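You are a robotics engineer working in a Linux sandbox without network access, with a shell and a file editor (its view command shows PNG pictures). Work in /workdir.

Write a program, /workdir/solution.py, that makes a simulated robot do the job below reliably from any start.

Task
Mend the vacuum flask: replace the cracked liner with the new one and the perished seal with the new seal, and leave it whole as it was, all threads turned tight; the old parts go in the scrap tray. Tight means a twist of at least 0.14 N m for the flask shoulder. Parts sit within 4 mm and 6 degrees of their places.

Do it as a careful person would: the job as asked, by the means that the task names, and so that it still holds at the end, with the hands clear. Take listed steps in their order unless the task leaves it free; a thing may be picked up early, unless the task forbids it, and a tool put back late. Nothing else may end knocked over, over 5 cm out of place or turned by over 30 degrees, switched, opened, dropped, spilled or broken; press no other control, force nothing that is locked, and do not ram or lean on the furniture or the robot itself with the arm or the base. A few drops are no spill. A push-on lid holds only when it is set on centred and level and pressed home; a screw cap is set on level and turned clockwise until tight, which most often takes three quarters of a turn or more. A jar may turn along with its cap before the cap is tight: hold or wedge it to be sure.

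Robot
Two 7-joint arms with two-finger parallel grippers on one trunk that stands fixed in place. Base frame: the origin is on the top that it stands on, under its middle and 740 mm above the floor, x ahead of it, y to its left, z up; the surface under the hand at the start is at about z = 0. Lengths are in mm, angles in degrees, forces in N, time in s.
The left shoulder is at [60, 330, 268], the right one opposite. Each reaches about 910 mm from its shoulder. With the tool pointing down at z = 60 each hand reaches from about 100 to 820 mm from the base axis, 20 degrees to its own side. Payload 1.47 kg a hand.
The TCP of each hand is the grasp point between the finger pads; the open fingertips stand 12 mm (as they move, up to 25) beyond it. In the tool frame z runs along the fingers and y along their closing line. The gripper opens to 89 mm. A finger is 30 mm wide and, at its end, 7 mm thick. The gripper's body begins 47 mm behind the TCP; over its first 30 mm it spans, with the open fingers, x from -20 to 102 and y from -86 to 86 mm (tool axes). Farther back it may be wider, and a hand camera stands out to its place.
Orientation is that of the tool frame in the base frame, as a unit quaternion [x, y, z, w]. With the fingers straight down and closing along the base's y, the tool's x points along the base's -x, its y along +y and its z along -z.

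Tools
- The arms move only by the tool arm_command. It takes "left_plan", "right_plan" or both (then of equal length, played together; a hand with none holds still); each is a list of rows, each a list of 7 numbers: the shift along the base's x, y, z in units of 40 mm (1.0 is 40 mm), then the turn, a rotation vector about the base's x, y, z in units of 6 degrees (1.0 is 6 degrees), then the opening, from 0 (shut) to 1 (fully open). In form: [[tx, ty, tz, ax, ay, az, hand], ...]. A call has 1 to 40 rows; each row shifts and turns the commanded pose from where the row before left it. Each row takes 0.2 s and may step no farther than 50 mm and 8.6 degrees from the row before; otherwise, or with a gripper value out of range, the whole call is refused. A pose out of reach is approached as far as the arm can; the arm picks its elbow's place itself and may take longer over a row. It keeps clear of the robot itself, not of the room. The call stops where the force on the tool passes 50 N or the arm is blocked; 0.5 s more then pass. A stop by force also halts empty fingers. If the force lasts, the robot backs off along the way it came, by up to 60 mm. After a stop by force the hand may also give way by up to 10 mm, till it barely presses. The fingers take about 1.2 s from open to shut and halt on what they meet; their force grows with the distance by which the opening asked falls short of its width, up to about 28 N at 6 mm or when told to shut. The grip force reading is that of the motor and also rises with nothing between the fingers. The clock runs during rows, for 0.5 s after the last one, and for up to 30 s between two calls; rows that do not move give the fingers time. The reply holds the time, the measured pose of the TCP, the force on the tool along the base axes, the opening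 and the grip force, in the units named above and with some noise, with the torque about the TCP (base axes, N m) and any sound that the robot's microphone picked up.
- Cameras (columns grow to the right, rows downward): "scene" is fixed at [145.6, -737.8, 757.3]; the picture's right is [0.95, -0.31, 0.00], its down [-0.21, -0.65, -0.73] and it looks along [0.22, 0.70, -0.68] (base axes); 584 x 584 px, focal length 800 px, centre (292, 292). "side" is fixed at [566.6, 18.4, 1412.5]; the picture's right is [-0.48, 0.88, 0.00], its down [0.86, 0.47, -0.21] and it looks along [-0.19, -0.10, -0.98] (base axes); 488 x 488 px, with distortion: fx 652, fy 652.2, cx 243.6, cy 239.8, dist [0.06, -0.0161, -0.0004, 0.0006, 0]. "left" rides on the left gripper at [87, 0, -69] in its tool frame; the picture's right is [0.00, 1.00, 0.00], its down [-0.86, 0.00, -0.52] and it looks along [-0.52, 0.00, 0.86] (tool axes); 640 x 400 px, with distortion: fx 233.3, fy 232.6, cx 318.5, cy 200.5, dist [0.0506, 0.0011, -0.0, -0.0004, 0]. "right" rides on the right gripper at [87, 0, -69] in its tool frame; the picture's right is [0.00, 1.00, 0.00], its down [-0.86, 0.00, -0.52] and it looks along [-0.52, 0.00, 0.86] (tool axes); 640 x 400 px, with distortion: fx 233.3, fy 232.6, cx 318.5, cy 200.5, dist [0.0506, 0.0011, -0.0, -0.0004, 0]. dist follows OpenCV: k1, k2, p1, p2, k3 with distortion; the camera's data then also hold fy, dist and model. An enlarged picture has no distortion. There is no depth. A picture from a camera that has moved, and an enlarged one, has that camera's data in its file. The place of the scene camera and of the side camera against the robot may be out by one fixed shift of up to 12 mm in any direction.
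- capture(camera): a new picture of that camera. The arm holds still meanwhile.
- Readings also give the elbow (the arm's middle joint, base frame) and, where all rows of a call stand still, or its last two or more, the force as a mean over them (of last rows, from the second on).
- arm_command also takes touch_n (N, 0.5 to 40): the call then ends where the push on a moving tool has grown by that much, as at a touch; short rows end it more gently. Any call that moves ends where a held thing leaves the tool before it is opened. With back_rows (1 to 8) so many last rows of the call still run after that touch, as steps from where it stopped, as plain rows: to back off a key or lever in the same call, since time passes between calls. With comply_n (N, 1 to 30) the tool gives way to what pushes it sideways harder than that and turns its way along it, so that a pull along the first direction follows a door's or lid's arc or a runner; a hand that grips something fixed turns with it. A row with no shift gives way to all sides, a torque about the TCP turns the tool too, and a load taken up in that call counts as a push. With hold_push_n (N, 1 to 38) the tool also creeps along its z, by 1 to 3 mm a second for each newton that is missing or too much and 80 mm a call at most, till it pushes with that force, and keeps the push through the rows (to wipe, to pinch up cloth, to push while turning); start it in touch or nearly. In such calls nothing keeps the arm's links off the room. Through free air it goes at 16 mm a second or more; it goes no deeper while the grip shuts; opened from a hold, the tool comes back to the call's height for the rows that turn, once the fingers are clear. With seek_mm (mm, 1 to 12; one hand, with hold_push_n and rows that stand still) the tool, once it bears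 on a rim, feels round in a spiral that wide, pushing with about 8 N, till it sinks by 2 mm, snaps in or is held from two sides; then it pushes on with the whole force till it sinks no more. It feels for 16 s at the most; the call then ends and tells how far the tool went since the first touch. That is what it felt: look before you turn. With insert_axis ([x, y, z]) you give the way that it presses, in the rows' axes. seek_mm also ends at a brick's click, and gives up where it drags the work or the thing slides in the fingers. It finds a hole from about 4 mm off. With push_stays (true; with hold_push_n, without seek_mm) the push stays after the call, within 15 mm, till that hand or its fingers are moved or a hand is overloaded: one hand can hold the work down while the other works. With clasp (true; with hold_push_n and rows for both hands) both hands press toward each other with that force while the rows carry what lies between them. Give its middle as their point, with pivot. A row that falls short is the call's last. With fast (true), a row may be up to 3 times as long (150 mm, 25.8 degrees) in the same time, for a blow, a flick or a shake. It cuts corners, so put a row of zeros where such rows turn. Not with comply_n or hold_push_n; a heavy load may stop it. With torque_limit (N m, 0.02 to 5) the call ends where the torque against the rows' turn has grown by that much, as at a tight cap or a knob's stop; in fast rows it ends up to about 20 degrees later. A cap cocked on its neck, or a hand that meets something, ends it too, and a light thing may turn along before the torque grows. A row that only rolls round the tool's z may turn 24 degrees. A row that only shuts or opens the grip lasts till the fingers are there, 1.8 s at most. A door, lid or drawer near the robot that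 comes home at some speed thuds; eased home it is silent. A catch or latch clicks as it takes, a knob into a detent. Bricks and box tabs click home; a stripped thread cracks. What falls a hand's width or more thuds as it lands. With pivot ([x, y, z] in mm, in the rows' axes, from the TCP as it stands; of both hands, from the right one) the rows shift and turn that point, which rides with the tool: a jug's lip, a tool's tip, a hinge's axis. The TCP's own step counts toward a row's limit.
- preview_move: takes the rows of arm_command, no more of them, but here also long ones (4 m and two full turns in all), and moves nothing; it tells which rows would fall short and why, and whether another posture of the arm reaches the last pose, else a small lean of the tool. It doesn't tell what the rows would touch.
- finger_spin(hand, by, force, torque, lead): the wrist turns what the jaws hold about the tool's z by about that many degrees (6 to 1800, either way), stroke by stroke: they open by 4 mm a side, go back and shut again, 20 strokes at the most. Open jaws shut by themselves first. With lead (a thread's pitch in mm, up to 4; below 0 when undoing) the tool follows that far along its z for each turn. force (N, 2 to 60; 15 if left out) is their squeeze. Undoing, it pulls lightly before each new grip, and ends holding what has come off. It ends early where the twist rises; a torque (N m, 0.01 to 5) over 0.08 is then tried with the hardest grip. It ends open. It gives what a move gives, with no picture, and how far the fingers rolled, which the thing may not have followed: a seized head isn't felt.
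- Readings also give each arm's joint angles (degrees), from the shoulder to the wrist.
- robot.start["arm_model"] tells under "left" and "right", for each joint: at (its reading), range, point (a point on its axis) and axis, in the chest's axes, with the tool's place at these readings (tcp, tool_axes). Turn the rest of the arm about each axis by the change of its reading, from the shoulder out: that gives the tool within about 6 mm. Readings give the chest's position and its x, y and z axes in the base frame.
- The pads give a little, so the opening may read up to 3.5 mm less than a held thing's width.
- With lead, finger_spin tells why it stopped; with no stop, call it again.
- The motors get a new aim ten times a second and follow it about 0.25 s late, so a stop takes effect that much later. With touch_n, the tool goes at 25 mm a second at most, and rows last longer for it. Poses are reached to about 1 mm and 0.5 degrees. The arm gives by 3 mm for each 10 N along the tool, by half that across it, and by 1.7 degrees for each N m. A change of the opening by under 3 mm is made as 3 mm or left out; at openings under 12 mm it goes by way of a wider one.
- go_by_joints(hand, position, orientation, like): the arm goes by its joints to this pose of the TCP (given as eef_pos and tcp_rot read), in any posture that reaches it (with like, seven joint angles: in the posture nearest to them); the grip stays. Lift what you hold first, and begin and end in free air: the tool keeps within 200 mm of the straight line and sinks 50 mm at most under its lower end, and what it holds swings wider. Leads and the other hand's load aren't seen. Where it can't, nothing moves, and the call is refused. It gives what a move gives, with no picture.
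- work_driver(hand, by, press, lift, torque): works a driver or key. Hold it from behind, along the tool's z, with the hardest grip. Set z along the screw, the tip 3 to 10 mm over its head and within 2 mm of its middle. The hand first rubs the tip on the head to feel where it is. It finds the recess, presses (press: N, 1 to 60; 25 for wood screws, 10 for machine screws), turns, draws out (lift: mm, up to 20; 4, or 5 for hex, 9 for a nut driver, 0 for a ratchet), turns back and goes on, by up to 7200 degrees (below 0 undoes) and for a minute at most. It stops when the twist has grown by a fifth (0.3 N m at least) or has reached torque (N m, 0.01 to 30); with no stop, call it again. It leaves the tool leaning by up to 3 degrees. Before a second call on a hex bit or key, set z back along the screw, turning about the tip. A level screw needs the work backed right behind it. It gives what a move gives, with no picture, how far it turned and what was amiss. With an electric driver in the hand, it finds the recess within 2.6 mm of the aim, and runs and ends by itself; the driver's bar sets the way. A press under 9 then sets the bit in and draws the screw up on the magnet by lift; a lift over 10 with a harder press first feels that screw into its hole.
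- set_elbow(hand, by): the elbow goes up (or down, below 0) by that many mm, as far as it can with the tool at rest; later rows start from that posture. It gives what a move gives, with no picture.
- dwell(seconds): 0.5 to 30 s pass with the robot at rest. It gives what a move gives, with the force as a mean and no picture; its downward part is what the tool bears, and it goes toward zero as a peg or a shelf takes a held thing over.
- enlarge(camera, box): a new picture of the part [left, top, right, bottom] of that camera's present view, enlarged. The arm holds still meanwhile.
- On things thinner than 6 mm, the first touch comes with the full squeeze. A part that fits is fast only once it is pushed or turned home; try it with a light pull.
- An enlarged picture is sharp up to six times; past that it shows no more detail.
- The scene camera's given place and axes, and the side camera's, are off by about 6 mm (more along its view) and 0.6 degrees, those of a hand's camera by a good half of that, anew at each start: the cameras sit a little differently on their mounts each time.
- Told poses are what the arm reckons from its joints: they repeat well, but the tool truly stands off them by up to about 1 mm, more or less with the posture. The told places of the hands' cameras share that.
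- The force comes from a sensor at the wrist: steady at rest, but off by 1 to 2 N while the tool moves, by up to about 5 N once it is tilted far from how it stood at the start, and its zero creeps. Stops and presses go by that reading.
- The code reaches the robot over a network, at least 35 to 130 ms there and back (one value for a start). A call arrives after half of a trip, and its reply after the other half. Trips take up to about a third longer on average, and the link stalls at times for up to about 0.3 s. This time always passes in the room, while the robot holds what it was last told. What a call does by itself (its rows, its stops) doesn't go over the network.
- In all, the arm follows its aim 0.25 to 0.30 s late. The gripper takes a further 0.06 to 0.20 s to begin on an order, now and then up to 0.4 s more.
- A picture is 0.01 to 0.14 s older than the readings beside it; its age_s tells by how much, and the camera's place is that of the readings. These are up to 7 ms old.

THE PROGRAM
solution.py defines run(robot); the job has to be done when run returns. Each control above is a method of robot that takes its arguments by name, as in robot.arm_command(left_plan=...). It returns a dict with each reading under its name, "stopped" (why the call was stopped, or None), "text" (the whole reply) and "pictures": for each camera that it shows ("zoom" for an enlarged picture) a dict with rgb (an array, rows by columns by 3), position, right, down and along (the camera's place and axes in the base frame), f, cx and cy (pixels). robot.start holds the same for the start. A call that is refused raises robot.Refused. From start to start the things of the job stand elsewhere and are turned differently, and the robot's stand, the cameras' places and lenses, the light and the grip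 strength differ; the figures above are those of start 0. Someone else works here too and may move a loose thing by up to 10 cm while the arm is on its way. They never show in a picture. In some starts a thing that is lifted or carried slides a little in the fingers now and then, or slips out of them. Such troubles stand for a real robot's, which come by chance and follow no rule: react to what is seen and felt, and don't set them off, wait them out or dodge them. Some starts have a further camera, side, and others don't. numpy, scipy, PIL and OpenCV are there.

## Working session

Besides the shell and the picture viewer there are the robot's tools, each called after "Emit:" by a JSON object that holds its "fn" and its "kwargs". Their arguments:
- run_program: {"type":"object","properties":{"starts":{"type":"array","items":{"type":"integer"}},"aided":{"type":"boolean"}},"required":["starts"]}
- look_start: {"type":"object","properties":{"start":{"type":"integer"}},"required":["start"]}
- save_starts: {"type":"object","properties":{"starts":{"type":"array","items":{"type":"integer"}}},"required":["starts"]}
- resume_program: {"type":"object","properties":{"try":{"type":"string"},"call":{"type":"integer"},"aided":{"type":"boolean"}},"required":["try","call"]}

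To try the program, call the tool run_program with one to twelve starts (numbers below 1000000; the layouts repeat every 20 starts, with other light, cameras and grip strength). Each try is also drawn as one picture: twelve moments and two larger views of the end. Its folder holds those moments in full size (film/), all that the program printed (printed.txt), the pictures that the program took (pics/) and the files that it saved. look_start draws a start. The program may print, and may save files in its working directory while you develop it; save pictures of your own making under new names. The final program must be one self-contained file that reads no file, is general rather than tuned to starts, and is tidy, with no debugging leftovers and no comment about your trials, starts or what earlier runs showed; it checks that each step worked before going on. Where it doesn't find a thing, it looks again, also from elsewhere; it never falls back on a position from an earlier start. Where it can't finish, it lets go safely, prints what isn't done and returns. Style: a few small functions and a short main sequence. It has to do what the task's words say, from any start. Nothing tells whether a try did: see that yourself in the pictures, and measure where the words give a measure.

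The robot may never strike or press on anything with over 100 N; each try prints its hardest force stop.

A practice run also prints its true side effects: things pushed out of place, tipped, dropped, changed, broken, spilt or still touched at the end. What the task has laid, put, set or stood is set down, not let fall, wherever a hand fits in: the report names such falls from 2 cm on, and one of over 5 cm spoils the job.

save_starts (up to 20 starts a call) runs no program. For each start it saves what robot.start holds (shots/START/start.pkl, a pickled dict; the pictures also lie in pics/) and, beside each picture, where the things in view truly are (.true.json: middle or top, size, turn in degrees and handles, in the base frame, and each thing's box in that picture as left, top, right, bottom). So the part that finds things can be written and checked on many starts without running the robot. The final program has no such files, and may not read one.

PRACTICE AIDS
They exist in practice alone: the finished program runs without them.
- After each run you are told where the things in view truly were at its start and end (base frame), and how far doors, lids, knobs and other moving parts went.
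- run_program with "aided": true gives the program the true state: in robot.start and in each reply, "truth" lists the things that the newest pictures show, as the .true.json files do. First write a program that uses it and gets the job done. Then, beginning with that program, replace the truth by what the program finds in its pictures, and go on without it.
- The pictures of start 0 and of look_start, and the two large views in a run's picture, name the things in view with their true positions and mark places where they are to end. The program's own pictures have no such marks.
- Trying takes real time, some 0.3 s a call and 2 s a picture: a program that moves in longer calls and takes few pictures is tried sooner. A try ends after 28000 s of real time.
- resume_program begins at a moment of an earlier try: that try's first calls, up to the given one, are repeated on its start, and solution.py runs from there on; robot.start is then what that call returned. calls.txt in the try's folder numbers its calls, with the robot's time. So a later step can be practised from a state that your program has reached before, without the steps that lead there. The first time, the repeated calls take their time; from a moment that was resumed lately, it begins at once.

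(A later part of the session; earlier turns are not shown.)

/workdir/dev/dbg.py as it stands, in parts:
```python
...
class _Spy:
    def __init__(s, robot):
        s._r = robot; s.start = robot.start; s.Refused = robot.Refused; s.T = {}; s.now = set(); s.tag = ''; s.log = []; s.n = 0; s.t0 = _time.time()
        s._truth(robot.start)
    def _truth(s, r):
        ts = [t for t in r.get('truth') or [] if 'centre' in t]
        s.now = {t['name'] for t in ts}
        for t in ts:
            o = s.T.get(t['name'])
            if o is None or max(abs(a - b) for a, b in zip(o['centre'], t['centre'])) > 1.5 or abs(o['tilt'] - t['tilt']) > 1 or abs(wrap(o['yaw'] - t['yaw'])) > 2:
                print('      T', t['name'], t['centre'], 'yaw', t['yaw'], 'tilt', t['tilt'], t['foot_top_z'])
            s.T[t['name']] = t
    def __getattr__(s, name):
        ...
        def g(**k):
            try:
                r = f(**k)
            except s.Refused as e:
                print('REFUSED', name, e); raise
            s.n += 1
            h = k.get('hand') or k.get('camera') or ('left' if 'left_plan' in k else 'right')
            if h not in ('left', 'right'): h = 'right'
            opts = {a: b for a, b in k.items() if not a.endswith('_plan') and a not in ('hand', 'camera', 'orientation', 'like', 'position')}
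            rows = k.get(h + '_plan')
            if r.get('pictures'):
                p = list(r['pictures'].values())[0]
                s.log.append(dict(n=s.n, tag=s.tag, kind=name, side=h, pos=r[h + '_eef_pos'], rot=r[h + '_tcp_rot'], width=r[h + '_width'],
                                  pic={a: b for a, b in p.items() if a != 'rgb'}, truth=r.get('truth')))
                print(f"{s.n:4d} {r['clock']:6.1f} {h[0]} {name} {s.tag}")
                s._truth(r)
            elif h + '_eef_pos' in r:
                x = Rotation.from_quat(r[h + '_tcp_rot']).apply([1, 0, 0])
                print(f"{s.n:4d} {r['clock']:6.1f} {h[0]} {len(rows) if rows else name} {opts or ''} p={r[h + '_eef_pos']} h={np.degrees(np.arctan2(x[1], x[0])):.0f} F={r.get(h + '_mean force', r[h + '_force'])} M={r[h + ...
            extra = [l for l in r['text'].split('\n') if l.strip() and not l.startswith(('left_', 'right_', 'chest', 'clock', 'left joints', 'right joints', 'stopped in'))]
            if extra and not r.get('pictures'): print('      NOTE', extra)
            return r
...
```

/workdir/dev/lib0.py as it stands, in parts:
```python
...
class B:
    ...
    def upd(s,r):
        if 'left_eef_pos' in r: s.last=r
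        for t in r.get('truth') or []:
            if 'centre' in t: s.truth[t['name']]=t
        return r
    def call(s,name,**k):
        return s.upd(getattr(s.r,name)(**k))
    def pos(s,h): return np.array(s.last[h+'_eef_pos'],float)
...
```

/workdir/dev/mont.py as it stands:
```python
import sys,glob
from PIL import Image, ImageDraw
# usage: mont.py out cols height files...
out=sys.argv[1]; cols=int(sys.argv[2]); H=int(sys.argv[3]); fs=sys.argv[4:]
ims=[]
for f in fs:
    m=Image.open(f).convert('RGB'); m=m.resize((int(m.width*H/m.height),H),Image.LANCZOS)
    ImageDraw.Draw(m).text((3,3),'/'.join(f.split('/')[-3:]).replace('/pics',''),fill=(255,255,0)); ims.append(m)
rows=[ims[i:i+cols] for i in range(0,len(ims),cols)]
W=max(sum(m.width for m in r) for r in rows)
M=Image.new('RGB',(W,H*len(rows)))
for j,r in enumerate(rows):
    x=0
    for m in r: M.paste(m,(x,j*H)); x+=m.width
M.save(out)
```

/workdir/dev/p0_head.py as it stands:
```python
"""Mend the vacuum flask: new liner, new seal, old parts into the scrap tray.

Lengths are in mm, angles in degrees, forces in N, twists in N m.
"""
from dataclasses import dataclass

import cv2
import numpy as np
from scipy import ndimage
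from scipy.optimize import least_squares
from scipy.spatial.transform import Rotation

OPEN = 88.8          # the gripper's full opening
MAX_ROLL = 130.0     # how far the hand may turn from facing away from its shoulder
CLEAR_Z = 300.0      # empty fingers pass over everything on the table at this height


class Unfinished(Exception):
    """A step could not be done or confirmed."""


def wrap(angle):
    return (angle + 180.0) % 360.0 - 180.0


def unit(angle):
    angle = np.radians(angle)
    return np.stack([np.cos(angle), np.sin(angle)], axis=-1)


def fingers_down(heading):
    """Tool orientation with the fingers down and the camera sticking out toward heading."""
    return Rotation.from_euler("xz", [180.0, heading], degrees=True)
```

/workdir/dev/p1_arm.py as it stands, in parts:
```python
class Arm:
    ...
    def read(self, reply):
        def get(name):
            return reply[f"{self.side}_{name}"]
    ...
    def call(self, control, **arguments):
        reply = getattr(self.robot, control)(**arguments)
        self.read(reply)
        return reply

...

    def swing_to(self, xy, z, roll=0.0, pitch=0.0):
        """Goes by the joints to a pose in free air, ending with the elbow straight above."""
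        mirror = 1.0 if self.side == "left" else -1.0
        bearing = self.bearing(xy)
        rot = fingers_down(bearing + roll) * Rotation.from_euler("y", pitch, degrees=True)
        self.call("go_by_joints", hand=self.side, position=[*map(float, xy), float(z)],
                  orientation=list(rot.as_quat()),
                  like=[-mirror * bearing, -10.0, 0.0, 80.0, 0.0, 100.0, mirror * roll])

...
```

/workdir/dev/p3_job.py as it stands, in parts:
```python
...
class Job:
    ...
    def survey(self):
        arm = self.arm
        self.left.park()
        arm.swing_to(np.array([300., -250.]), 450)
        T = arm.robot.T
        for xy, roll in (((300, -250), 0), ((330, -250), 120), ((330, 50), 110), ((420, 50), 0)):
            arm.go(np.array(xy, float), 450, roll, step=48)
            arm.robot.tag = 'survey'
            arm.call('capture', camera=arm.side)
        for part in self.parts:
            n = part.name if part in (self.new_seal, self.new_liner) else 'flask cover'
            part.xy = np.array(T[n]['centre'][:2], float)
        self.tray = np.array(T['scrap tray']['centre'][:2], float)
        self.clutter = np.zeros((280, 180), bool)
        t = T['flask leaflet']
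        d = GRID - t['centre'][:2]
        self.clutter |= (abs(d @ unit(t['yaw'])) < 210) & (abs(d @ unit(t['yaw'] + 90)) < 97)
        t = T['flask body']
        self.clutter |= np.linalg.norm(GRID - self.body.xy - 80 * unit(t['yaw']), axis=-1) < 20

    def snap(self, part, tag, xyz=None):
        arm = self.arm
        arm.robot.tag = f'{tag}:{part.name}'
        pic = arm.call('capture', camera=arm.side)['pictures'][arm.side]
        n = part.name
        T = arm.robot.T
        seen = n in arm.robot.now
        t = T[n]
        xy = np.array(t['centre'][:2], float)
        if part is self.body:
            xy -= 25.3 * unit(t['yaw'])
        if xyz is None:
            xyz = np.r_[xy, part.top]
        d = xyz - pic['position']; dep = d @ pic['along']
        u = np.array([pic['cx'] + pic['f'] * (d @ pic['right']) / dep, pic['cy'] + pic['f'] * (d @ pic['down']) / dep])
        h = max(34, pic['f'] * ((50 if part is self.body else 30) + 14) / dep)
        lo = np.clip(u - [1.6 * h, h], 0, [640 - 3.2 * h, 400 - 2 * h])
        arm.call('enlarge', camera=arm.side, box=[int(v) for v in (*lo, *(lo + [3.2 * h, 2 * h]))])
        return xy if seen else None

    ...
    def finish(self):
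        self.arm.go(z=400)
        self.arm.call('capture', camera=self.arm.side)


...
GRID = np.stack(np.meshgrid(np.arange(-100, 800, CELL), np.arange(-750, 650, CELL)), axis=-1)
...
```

Emit:
{"fn": "run_program", "kwargs": {"starts": [1], "aided": true}}

```text
start 1: the program crashed; ended at 8 s after 4 calls; force stops 0; side effects: none; picture: runs/017_start1/film.png
truly, at the start (base frame, mm): flask body middle [233.0, -90.0, 68.0], turned -86.0 degrees; new liner middle [427.0, -298.0, 96.0], turned -123.0 degrees; new seal middle [451.0, -11.0, 6.0], turned 118.0 degrees; flask cover middle [231.0, -65.0, 207.0], turned -86.0 degrees; flask shoulder middle [231.0, -65.0, 166.0], turned -86.0 degrees; scrap tray top [383.0, 250.0, 4.0], turned 90.0 degrees; liner carton middle [427.0, -298.0, 25.0], turned -123.0 degrees
truly, at the end (base frame, mm): flask body middle [233.0, -90.0, 68.0], turned -86.0 degrees; new liner middle [427.0, -298.0, 96.0], turned -123.0 degrees; new seal middle [451.0, -11.0, 6.0], turned 118.0 degrees; flask cover middle [231.0, -65.0, 207.0], turned -86.0 degrees; flask shoulder middle [231.0, -65.0, 166.0], turned -86.0 degrees; scrap tray top [383.0, 250.0, 4.0], turned 90.0 degrees
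      T flask body [233.0, -90.0, 68.0] yaw -86.0 tilt 0 [0.0, 135.0]
      T new liner [427.0, -298.0, 96.0] yaw -123.0 tilt 0 [4.0, 189.0]
      T new seal [451.0, -11.0, 6.0] yaw 118.0 tilt 0 [0.0, 12.0]
      T flask cover [231.0, -65.0, 207.0] yaw -86.0 tilt 0 [171.0, 243.0]
      T flask shoulder [231.0, -65.0, 166.0] yaw -86.0 tilt 0 [123.0, 209.0]
      T liner carton [427.0, -298.0, 25.0] yaw -123.0 tilt 0 [0.0, 50.0]
STEP survey
   1    3.5 l go_by_joints  p=[420.6, 330.5, 740.0] h=0 F=[0.1, 0.3, -0.5] M=[-0.05, -0.04, -0.04] w=88.8 g=0.0 j=[2, -12, -1, 52, -1, 101, 0]
   2    6.8 r go_by_joints  p=[300.0, -250.2, 449.6] h=19 F=[-0.2, 0.0, -0.1] M=[0.0, -0.01, 0.0] w=88.8 g=0.1 j=[-11, -40, 15, 112, 10, 106, -15]
   3    8.1 r 3  p=[300.3, -250.0, 450.1] h=19 F=[-0.02, -0.01, 0.02] M=[-0.01, 0.0, 0.01] w=88.8 g=0.1 j=[-11, -39, 15, 112, 10, 106, -15]
FINAL {'flask body': ([233.0, -90.0, 68.0], -86.0, 0), 'new liner': ([427.0, -298.0, 96.0], -123.0, 0), 'new seal': ([451.0, -11.0, 6.0], 118.0, 0), 'flask cover': ([231.0, -65.0, 207.0], -86.0, 0), 'flask shoulder': ([231.0, -65.0, 166.0], -86.0, 0), 'liner carton': ([427.0, -298.0, 25.0], -123.0, 0)}
REAL 4
Traceback (most recent call last):
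  File "solution.py", line 590, in run
    _run(spy)
    ~~~~^^^^^
  File "solution.py", line 541, in run
    step()
    ~~~~^^
  File "solution.py", line 195, in survey
    arm.call('capture', camera=arm.side)
    ~~~~~~~~^^^^^^^^^^^^^^^^^^^^^^^^^^^^
  File "solution.py", line 55, in call
    reply = getattr(self.robot, control)(**arguments)
  File "solution.py", line 575, in g
    s.log.append(dict(n=s.n, tag=s.tag, kind=name, side=h, pos=r[h + '_eef_pos'], rot=r[h + '_tcp_rot'], width=r[h + '_width'],
                                                               ~^^^^^^^^^^^^^^^^
KeyError: 'right_eef_pos'
```

```bash
cd /workdir; python3 - <<'E'
import re
s=open('dev/p1_arm.py').read()
i=s.index('    def swing_to')
s=s[:i]+'''    def swing(self, position, rot, joints):
        """Goes by the joints (given as for the right arm) to a pose in free air."""
        mirror = -1.0 if self.side == "left" else 1.0
        self.call("go_by_joints", hand=self.side, position=[float(v) for v in position],
                  orientation=list(rot.as_quat()),
                  like=list(np.multiply(joints, [mirror, 1, mirror, 1, mirror, 1, mirror])))

    def swing_over(self, xy, z):
        """Brings the hand over xy with the elbow straight above the line from the shoulder."""
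        out, up = np.linalg.norm(xy - self.base) - 76.0, z - 21.0
        upper, fore, span = 297.7, 351.2, np.hypot(out, up)
        lean = np.arctan2(out, up) - np.arccos((upper**2 + span**2 - fore**2) / (2 * upper * span))
        bend = np.arccos((span**2 - upper**2 - fore**2) / (2 * upper * fore))
        lean, bend, bearing = np.degrees(lean) - 10.2, np.degrees(bend) + 22.9, self.bearing(xy)
        self.swing([*xy, z], fingers_down(bearing), [bearing, lean, 0, bend, 0, 180 - lean - bend, 0])

    def park(self):
        """Stands the arm up over its own foot, out of the other arm's way."""
        rot = fingers_down(0.0) * Rotation.from_euler("y", 40.0, degrees=True)
        self.swing([*(self.base + [360.0, 0.0]), 740.0], rot, [0, -12, 0, 52, 0, 100, 0])


'''
open('dev/p1_arm.py','w').write(s)
s=open('dev/p3_job.py').read()
s=s.replace('swing_to','swing_over').replace("arm.call('capture', camera=arm.side)","arm.robot.capture(camera=arm.side)").replace("arm.call('enlarge', camera=arm.side,","arm.robot.enlarge(camera=arm.side,").replace("self.arm.call('capture', camera=self.arm.side)","self.arm.robot.capture(camera=self.arm.side)")
open('dev/p3_job.py','w').write(s)
s=open('dev/dbg.py').read()
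s=s.replace("pos=r[h + '_eef_pos'], rot=r[h + '_tcp_rot'], width=r[h + '_width']","pos=s.last[h + '_eef_pos'], rot=s.last[h + '_tcp_rot'], width=s.last[h + '_width']").replace("""print(f"{s.n:4d} {r['clock']:6.1f} {h[0]} {name} {s.tag}")""","""print(f"{s.n:4d} {h[0]} {name} {s.tag}")""")
s=s.replace("s._truth(robot.start)","s._truth(robot.start); s.last = robot.start").replace("                x = Rotation","                s.last = r\n                x = Rotation")
open('dev/dbg.py','w').write(s)
E
cat > dev/b.sh <<'E'
#!/bin/bash
cd /workdir; cat dev/p0_head.py dev/p1_arm.py dev/p3_job.py dev/dbg.py > solution.py
E
chmod +x dev/b.sh; dev/b.sh
```

```text
(no output)
```

Emit:
{"fn": "run_program", "kwargs": {"starts": [1], "aided": true}}

```text
start 1: the program crashed; ended at 21 s after 11 calls; force stops 0; side effects: none; picture: runs/018_start1/film.png
truly, at the start (base frame, mm): flask body middle [233.0, -90.0, 68.0], turned -86.0 degrees; new liner middle [427.0, -298.0, 96.0], turned -123.0 degrees; new seal middle [451.0, -11.0, 6.0], turned 118.0 degrees; flask cover middle [231.0, -65.0, 207.0], turned -86.0 degrees; flask shoulder middle [231.0, -65.0, 166.0], turned -86.0 degrees; scrap tray top [383.0, 250.0, 4.0], turned 90.0 degrees; liner carton middle [427.0, -298.0, 25.0], turned -123.0 degrees
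truly, at the end (base frame, mm): flask body middle [233.0, -90.0, 68.0], turned -86.0 degrees; new liner middle [427.0, -298.0, 96.0], turned -123.0 degrees; new seal middle [451.0, -11.0, 6.0], turned 118.0 degrees; flask cover middle [231.0, -65.0, 207.0], turned -86.0 degrees; flask shoulder middle [231.0, -65.0, 166.0], turned -86.0 degrees; scrap tray top [383.0, 250.0, 4.0], turned 90.0 degrees
      T flask body [233.0, -90.0, 68.0] yaw -86.0 tilt 0 [0.0, 135.0]
      T new liner [427.0, -298.0, 96.0] yaw -123.0 tilt 0 [4.0, 189.0]
      T new seal [451.0, -11.0, 6.0] yaw 118.0 tilt 0 [0.0, 12.0]
      T flask cover [231.0, -65.0, 207.0] yaw -86.0 tilt 0 [171.0, 243.0]
      T flask shoulder [231.0, -65.0, 166.0] yaw -86.0 tilt 0 [123.0, 209.0]
      T liner carton [427.0, -298.0, 25.0] yaw -123.0 tilt 0 [0.0, 50.0]
STEP survey
   1    3.5 l go_by_joints  p=[420.3, 329.9, 740.0] h=0 F=[0.0, 0.4, -0.4] M=[-0.05, -0.05, -0.05] w=88.8 g=0.0 j=[2, -13, -2, 52, -1, 101, 1]
   2    7.1 r go_by_joints  p=[299.4, -250.1, 449.5] h=18 F=[0.0, 0.0, 0.1] M=[-0.01, 0.0, 0.01] w=88.8 g=0.0 j=[17, -37, 1, 112, 1, 105, -1]
   3    8.3 r 3  p=[300.7, -249.8, 450.4] h=18 F=[0.17, 0.13, 0.18] M=[-0.04, 0.02, 0.0] w=88.8 g=0.0 j=[17, -37, 1, 112, 0, 105, 0]
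   4    9.6 r 3  p=[299.7, -250.2, 450.4] h=18 F=[0.1, 0.07, 0.11] M=[-0.03, -0.01, 0.0] w=88.8 g=0.1 j=[17, -37, 1, 112, 1, 105, -1]
   5 r capture survey
   6   13.7 r 17  p=[330.1, -249.9, 450.2] h=137 F=[-0.12, 0.1, 0.19] M=[-0.01, -0.02, -0.01] w=88.8 g=0.0 j=[52, -35, -20, 109, -12, 105, -104]
   7 r capture survey
   8   16.3 r 9  p=[329.5, 49.8, 449.6] h=165 F=[0.27, 0.43, 0.39] M=[0.0, 0.02, 0.0] w=88.8 g=0.1 j=[63, 3, -8, 77, 1, 100, -110]
   9 r capture survey
  10   20.4 r 17  p=[419.9, 49.4, 450.3] h=47 F=[0.15, 0.09, 0.0] M=[0.01, 0.02, -0.01] w=88.8 g=0.1 j=[62, 19, -22, 57, 7, 106, -4]
  11 r capture survey
FINAL {'flask body': ([233.0, -90.0, 68.0], -86.0, 0), 'new liner': ([427.0, -298.0, 96.0], -123.0, 0), 'new seal': ([451.0, -11.0, 6.0], 118.0, 0), 'flask cover': ([231.0, -65.0, 207.0], -86.0, 0), 'flask shoulder': ([231.0, -65.0, 166.0], -86.0, 0), 'liner carton': ([427.0, -298.0, 25.0], -123.0, 0)}
REAL 10
Traceback (most recent call last):
  File "solution.py", line 599, in run
    _run(spy)
    ~~~~^^^^^
  File "solution.py", line 549, in run
    step()
    ~~~~^^
  File "solution.py", line 207, in survey
    self.tray = np.array(T['scrap tray']['centre'][:2], float)
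                         ~^^^^^^^^^^^^^^
KeyError: 'scrap tray'
```

```bash
cd /workdir; python3 dev/mont.py v/a.png 2 400 runs/018_start1/pics/0{05,07,09,11}*.png 2>/dev/null || ls runs/018_start1/pics; python3 -c "
import pickle
for e in pickle.load(open('runs/018_start1/log.pkl','rb')): print([(t['name'],list(t)[1]) for t in e['truth']])"; ls runs/018_start1/pics
```

```text
000_left.json
000_left.png
000_right.json
000_right.png
000_scene.json
000_scene.png
000_side.json
000_side.png
006_right.json
006_right.png
009_right.json
009_right.png
011_right.json
011_right.png
014_right.json
014_right.png
[('flask body', 'centre'), ('new liner', 'centre'), ('new seal', 'centre'), ('flask cover', 'centre'), ('flask shoulder', 'centre'), ('scrap tray', 'top')]
[('flask body', 'centre'), ('new liner', 'centre'), ('new seal', 'centre'), ('flask cover', 'centre'), ('flask shoulder', 'centre'), ('scrap tray', 'top'), ('liner carton', 'centre')]
[('flask body', 'centre'), ('new liner', 'centre'), ('new seal', 'centre'), ('flask cover', 'centre'), ('flask shoulder', 'centre'), ('scrap tray', 'top')]
[('flask body', 'centre'), ('new liner', 'centre'), ('new seal', 'centre'), ('flask cover', 'centre'), ('flask shoulder', 'centre'), ('scrap tray', 'top')]
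000_left.json
000_left.png
000_right.json
000_right.png
000_scene.json
000_scene.png
000_side.json
000_side.png
006_right.json
006_right.png
009_right.json
009_right.png
011_right.json
011_right.png
014_right.json
014_right.png
```

```bash
cd /workdir; python3 dev/mont.py v/a.png 2 400 runs/018_start1/pics/0{06,09,11,14}*.png
```

```text
(no output)
```

View /workdir/v/a.png

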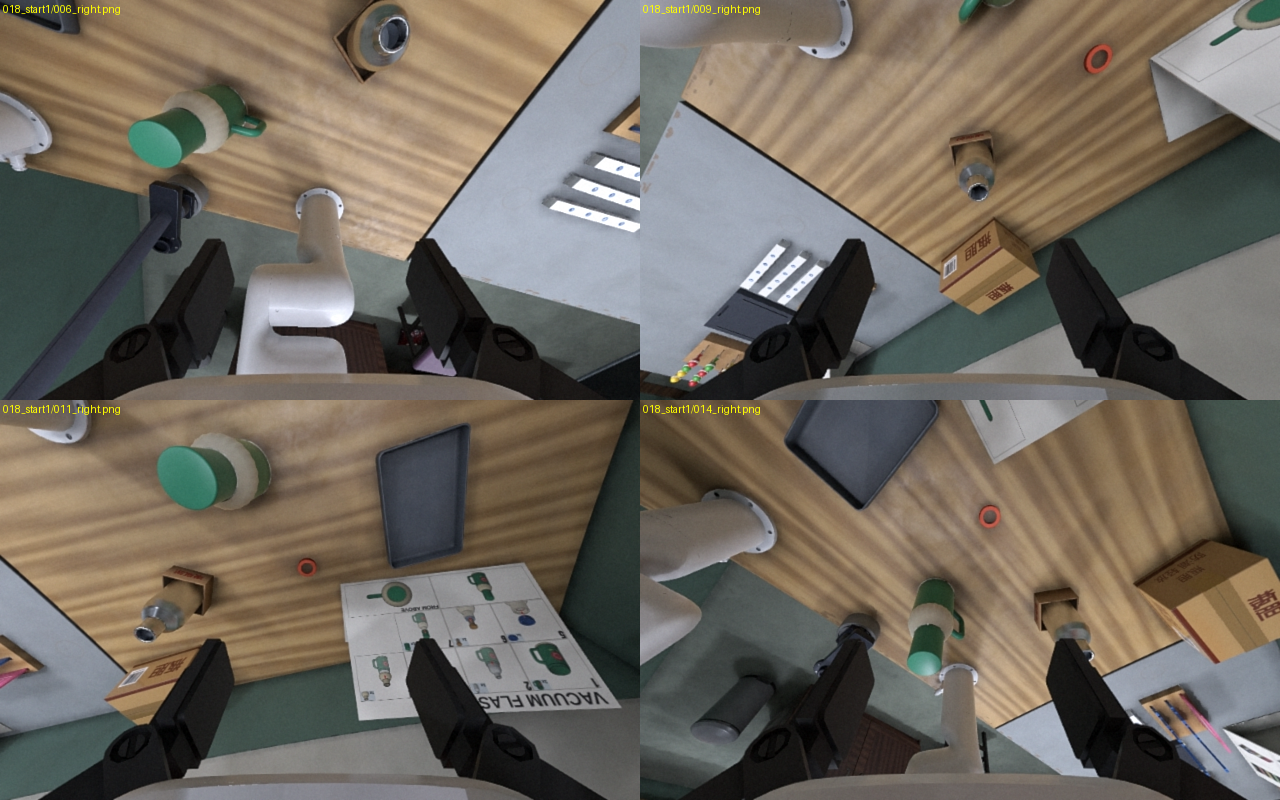

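```bash
cd /workdir; python3 - <<'E'
s=open('dev/p3_job.py').read()
s=s.replace("self.tray = np.array(T['scrap tray']['centre'][:2], float)","self.tray = np.array(arm.robot.tray[:2], float)")
s=s.replace("""        t = T['flask leaflet']
        d = GRID - t['centre'][:2]
        self.clutter |= (abs(d @ unit(t['yaw'])) < 210) & (abs(d @ unit(t['yaw'] + 90)) < 97)
""","""        self.clutter |= (GRID[..., 0] > self.tray[0] + 125) & (GRID[..., 1] > self.tray[1] - 380)
""")
open('dev/p3_job.py','w').write(s)
s=open('dev/dbg.py').read()
s=s.replace("        s.now = {t","""        for t in r.get('truth') or []:
            if t['name'] == 'scrap tray' and 'top' in t:
                if s.tray != t['top']: print('      T tray', t['top'], t['yaw'])
                s.tray = t['top']
        s.now = {t""").replace("s.T = {};","s.T = {}; s.tray = None;")
open('dev/dbg.py','w').write(s)
E
dev/b.sh
```

```text
(no output)
```

Emit:
{"fn": "run_program", "kwargs": {"starts": [1], "aided": true}}

```text
start 1: the program ran to its end; ended at 215 s after 135 calls; force stops 0; side effects: none; picture: runs/019_start1/film.png
truly, at the start (base frame, mm): flask body middle [233.0, -90.0, 68.0], turned -86.0 degrees; new liner middle [427.0, -298.0, 96.0], turned -123.0 degrees; new seal middle [451.0, -11.0, 6.0], turned 118.0 degrees; flask cover middle [231.0, -65.0, 207.0], turned -86.0 degrees; flask shoulder middle [231.0, -65.0, 166.0], turned -86.0 degrees; scrap tray top [383.0, 250.0, 4.0], turned 90.0 degrees; liner carton middle [427.0, -298.0, 25.0], turned -123.0 degrees
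truly, at the end (base frame, mm): flask body middle [241.0, -87.0, 68.0], turned -67.0 degrees; new liner middle [427.0, -298.0, 96.0], turned -123.0 degrees; new seal middle [451.0, -11.0, 6.0], turned 118.0 degrees; pouring ring middle [379.0, -150.0, 88.0], turned 126.0 degrees; cork stopper middle [378.0, -151.0, 84.0], turned 127.0 degrees; flask cover middle [150.0, 76.0, 36.0], turned -136.0 degrees; flask shoulder middle [380.0, -150.0, 43.0], turned 126.0 degrees; cracked liner middle [231.0, -64.0, 103.0], turned -67.0 degrees; perished seal middle [231.0, -63.0, 192.0], turned -67.0 degrees; scrap tray top [383.0, 250.0, 4.0], turned 90.0 degrees; scrap tray middle [383.0, 250.0, 18.0], turned -90.0 degrees; flask leaflet middle [642.0, 250.0, 133.0], turned -98.0 degrees
231.5, -63.9, 198.5] h=127 F=[-0.11, 0.29, 0.0] M=[-0.03, -0.02, 0.01] w=64.0 g=0.0 j=[61, -29, -3, 149, -2, 60, -68]
 124  200.3 r 3  p=[231.5, -63.9, 198.6] h=127 F=[-0.14, 0.25, 0.2] M=[-0.04, -0.02, 0.01] w=42.4 g=0.7 j=[61, -29, -3, 149, -2, 60, -68]
 125  202.1 r 6  p=[231.1, -64.0, 202.9] h=127 F=[-0.07, 0.28, 0.07] M=[-0.05, -0.03, 0.02] w=42.4 g=0.7 j=[61, -29, -3, 148, -2, 61, -68]
   SEAL ask 42.3 w 42.4 g 0.7 F 0.07
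 126  204.6 r 9  p=[231.2, -64.1, 224.7] h=127 F=[-0.18, 0.29, -0.03] M=[-0.06, -0.02, 0.0] w=42.4 g=0.4 j=[60, -30, -3, 146, -2, 65, -68]
   SEAL up w 42.4 g 0.4 F -0.03
 127  206.0 r 3  p=[231.3, -64.0, 225.5] h=127 F=[-0.33, 0.25, -0.01] M=[-0.04, -0.04, 0.0] w=35.9 g=1.2 j=[60, -30, -3, 145, -2, 65, -68]
 128 r capture held:perished seal
      T perished seal [231.0, -64.0, 204.0] yaw -68.0 tilt 1 [198.0, 210.0]
 129 r enlarge held:perished seal
   HOLD perished seal off=[ 0.2 -0.2 15.5] tilt=1 w=35.9 g=1.2 F=-0.01
 130  207.5 r 3  p=[231.1, -63.6, 234.8] h=127 F=[-0.28, 0.11, 0.2] M=[-0.01, -0.02, -0.01] w=35.3 g=0.1 j=[60, -31, -3, 144, -2, 66, -68]
 131  210.8 r 13  p=[428.0, 234.4, 234.9] h=147 F=[0.26, 0.44, 0.41] M=[-0.03, 0.01, 0.01] w=35.3 g=0.0 j=[58, 47, -4, 46, 3, 86, -91]
 132  213.0 r 8  p=[428.0, 234.3, 59.9] h=147 F=[0.13, 0.36, -0.2] M=[-0.02, 0.0, 0.0] w=35.3 g=0.0 j=[59, 52, -4, 68, 4, 61, -92]
 133  214.3 r 3  p=[427.9, 235.5, 60.1] h=147 F=[-0.16, 0.16, -0.04] M=[-0.01, -0.02, 0.01] w=35.3 g=0.1 j=[59, 52, -4, 68, 4, 61, -92]
 134 r capture held:perished seal
      T perished seal [231.0, -63.0, 192.0] yaw -67.0 tilt 0 [186.0, 198.0]
      T flask leaflet [642.0, 250.0, 133.0] yaw -98.0 tilt 0 [0.0, 265.0]
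 135 r enlarge held:perished seal
   HOLD perished seal off=[   4.8 -357.8 -138.2] tilt=0 w=35.3 g=0.1 F=-0.04
Not done: the perished seal was lost
FINAL {'flask body': ([241.0, -87.0, 68.0], -67.0, 0), 'new liner': ([427.0, -298.0, 96.0], -123.0, 0), 'new seal': ([451.0, -11.0, 6.0], 118.0, 0), 'flask cover': ([150.0, 76.0, 36.0], -136.0, 0), 'flask shoulder': ([380.0, -150.0, 43.0], 126.0, 0), 'liner carton': ([427.0, -298.0, 25.0], -123.0, 0), 'scrap tray': ([383.0, 250.0, 18.0], -90.0, 0), 'pouring ring': ([379.0, -150.0, 88.0], 126.0, 0), 'cork stopper': ([378.0, -151.0, 84.0], 127.0, 0), 'spares carton': ([683.0, -480.0, 60.0], -86.0, 0), 'cracked liner': ([231.0, -64.0, 103.0], -67.0, 0), 'perished seal': ([231.0, -63.0, 192.0], -67.0, 0), 'flask leaflet': ([642.0, 250.0, 133.0], -98.0, 0)}
REAL 191
```

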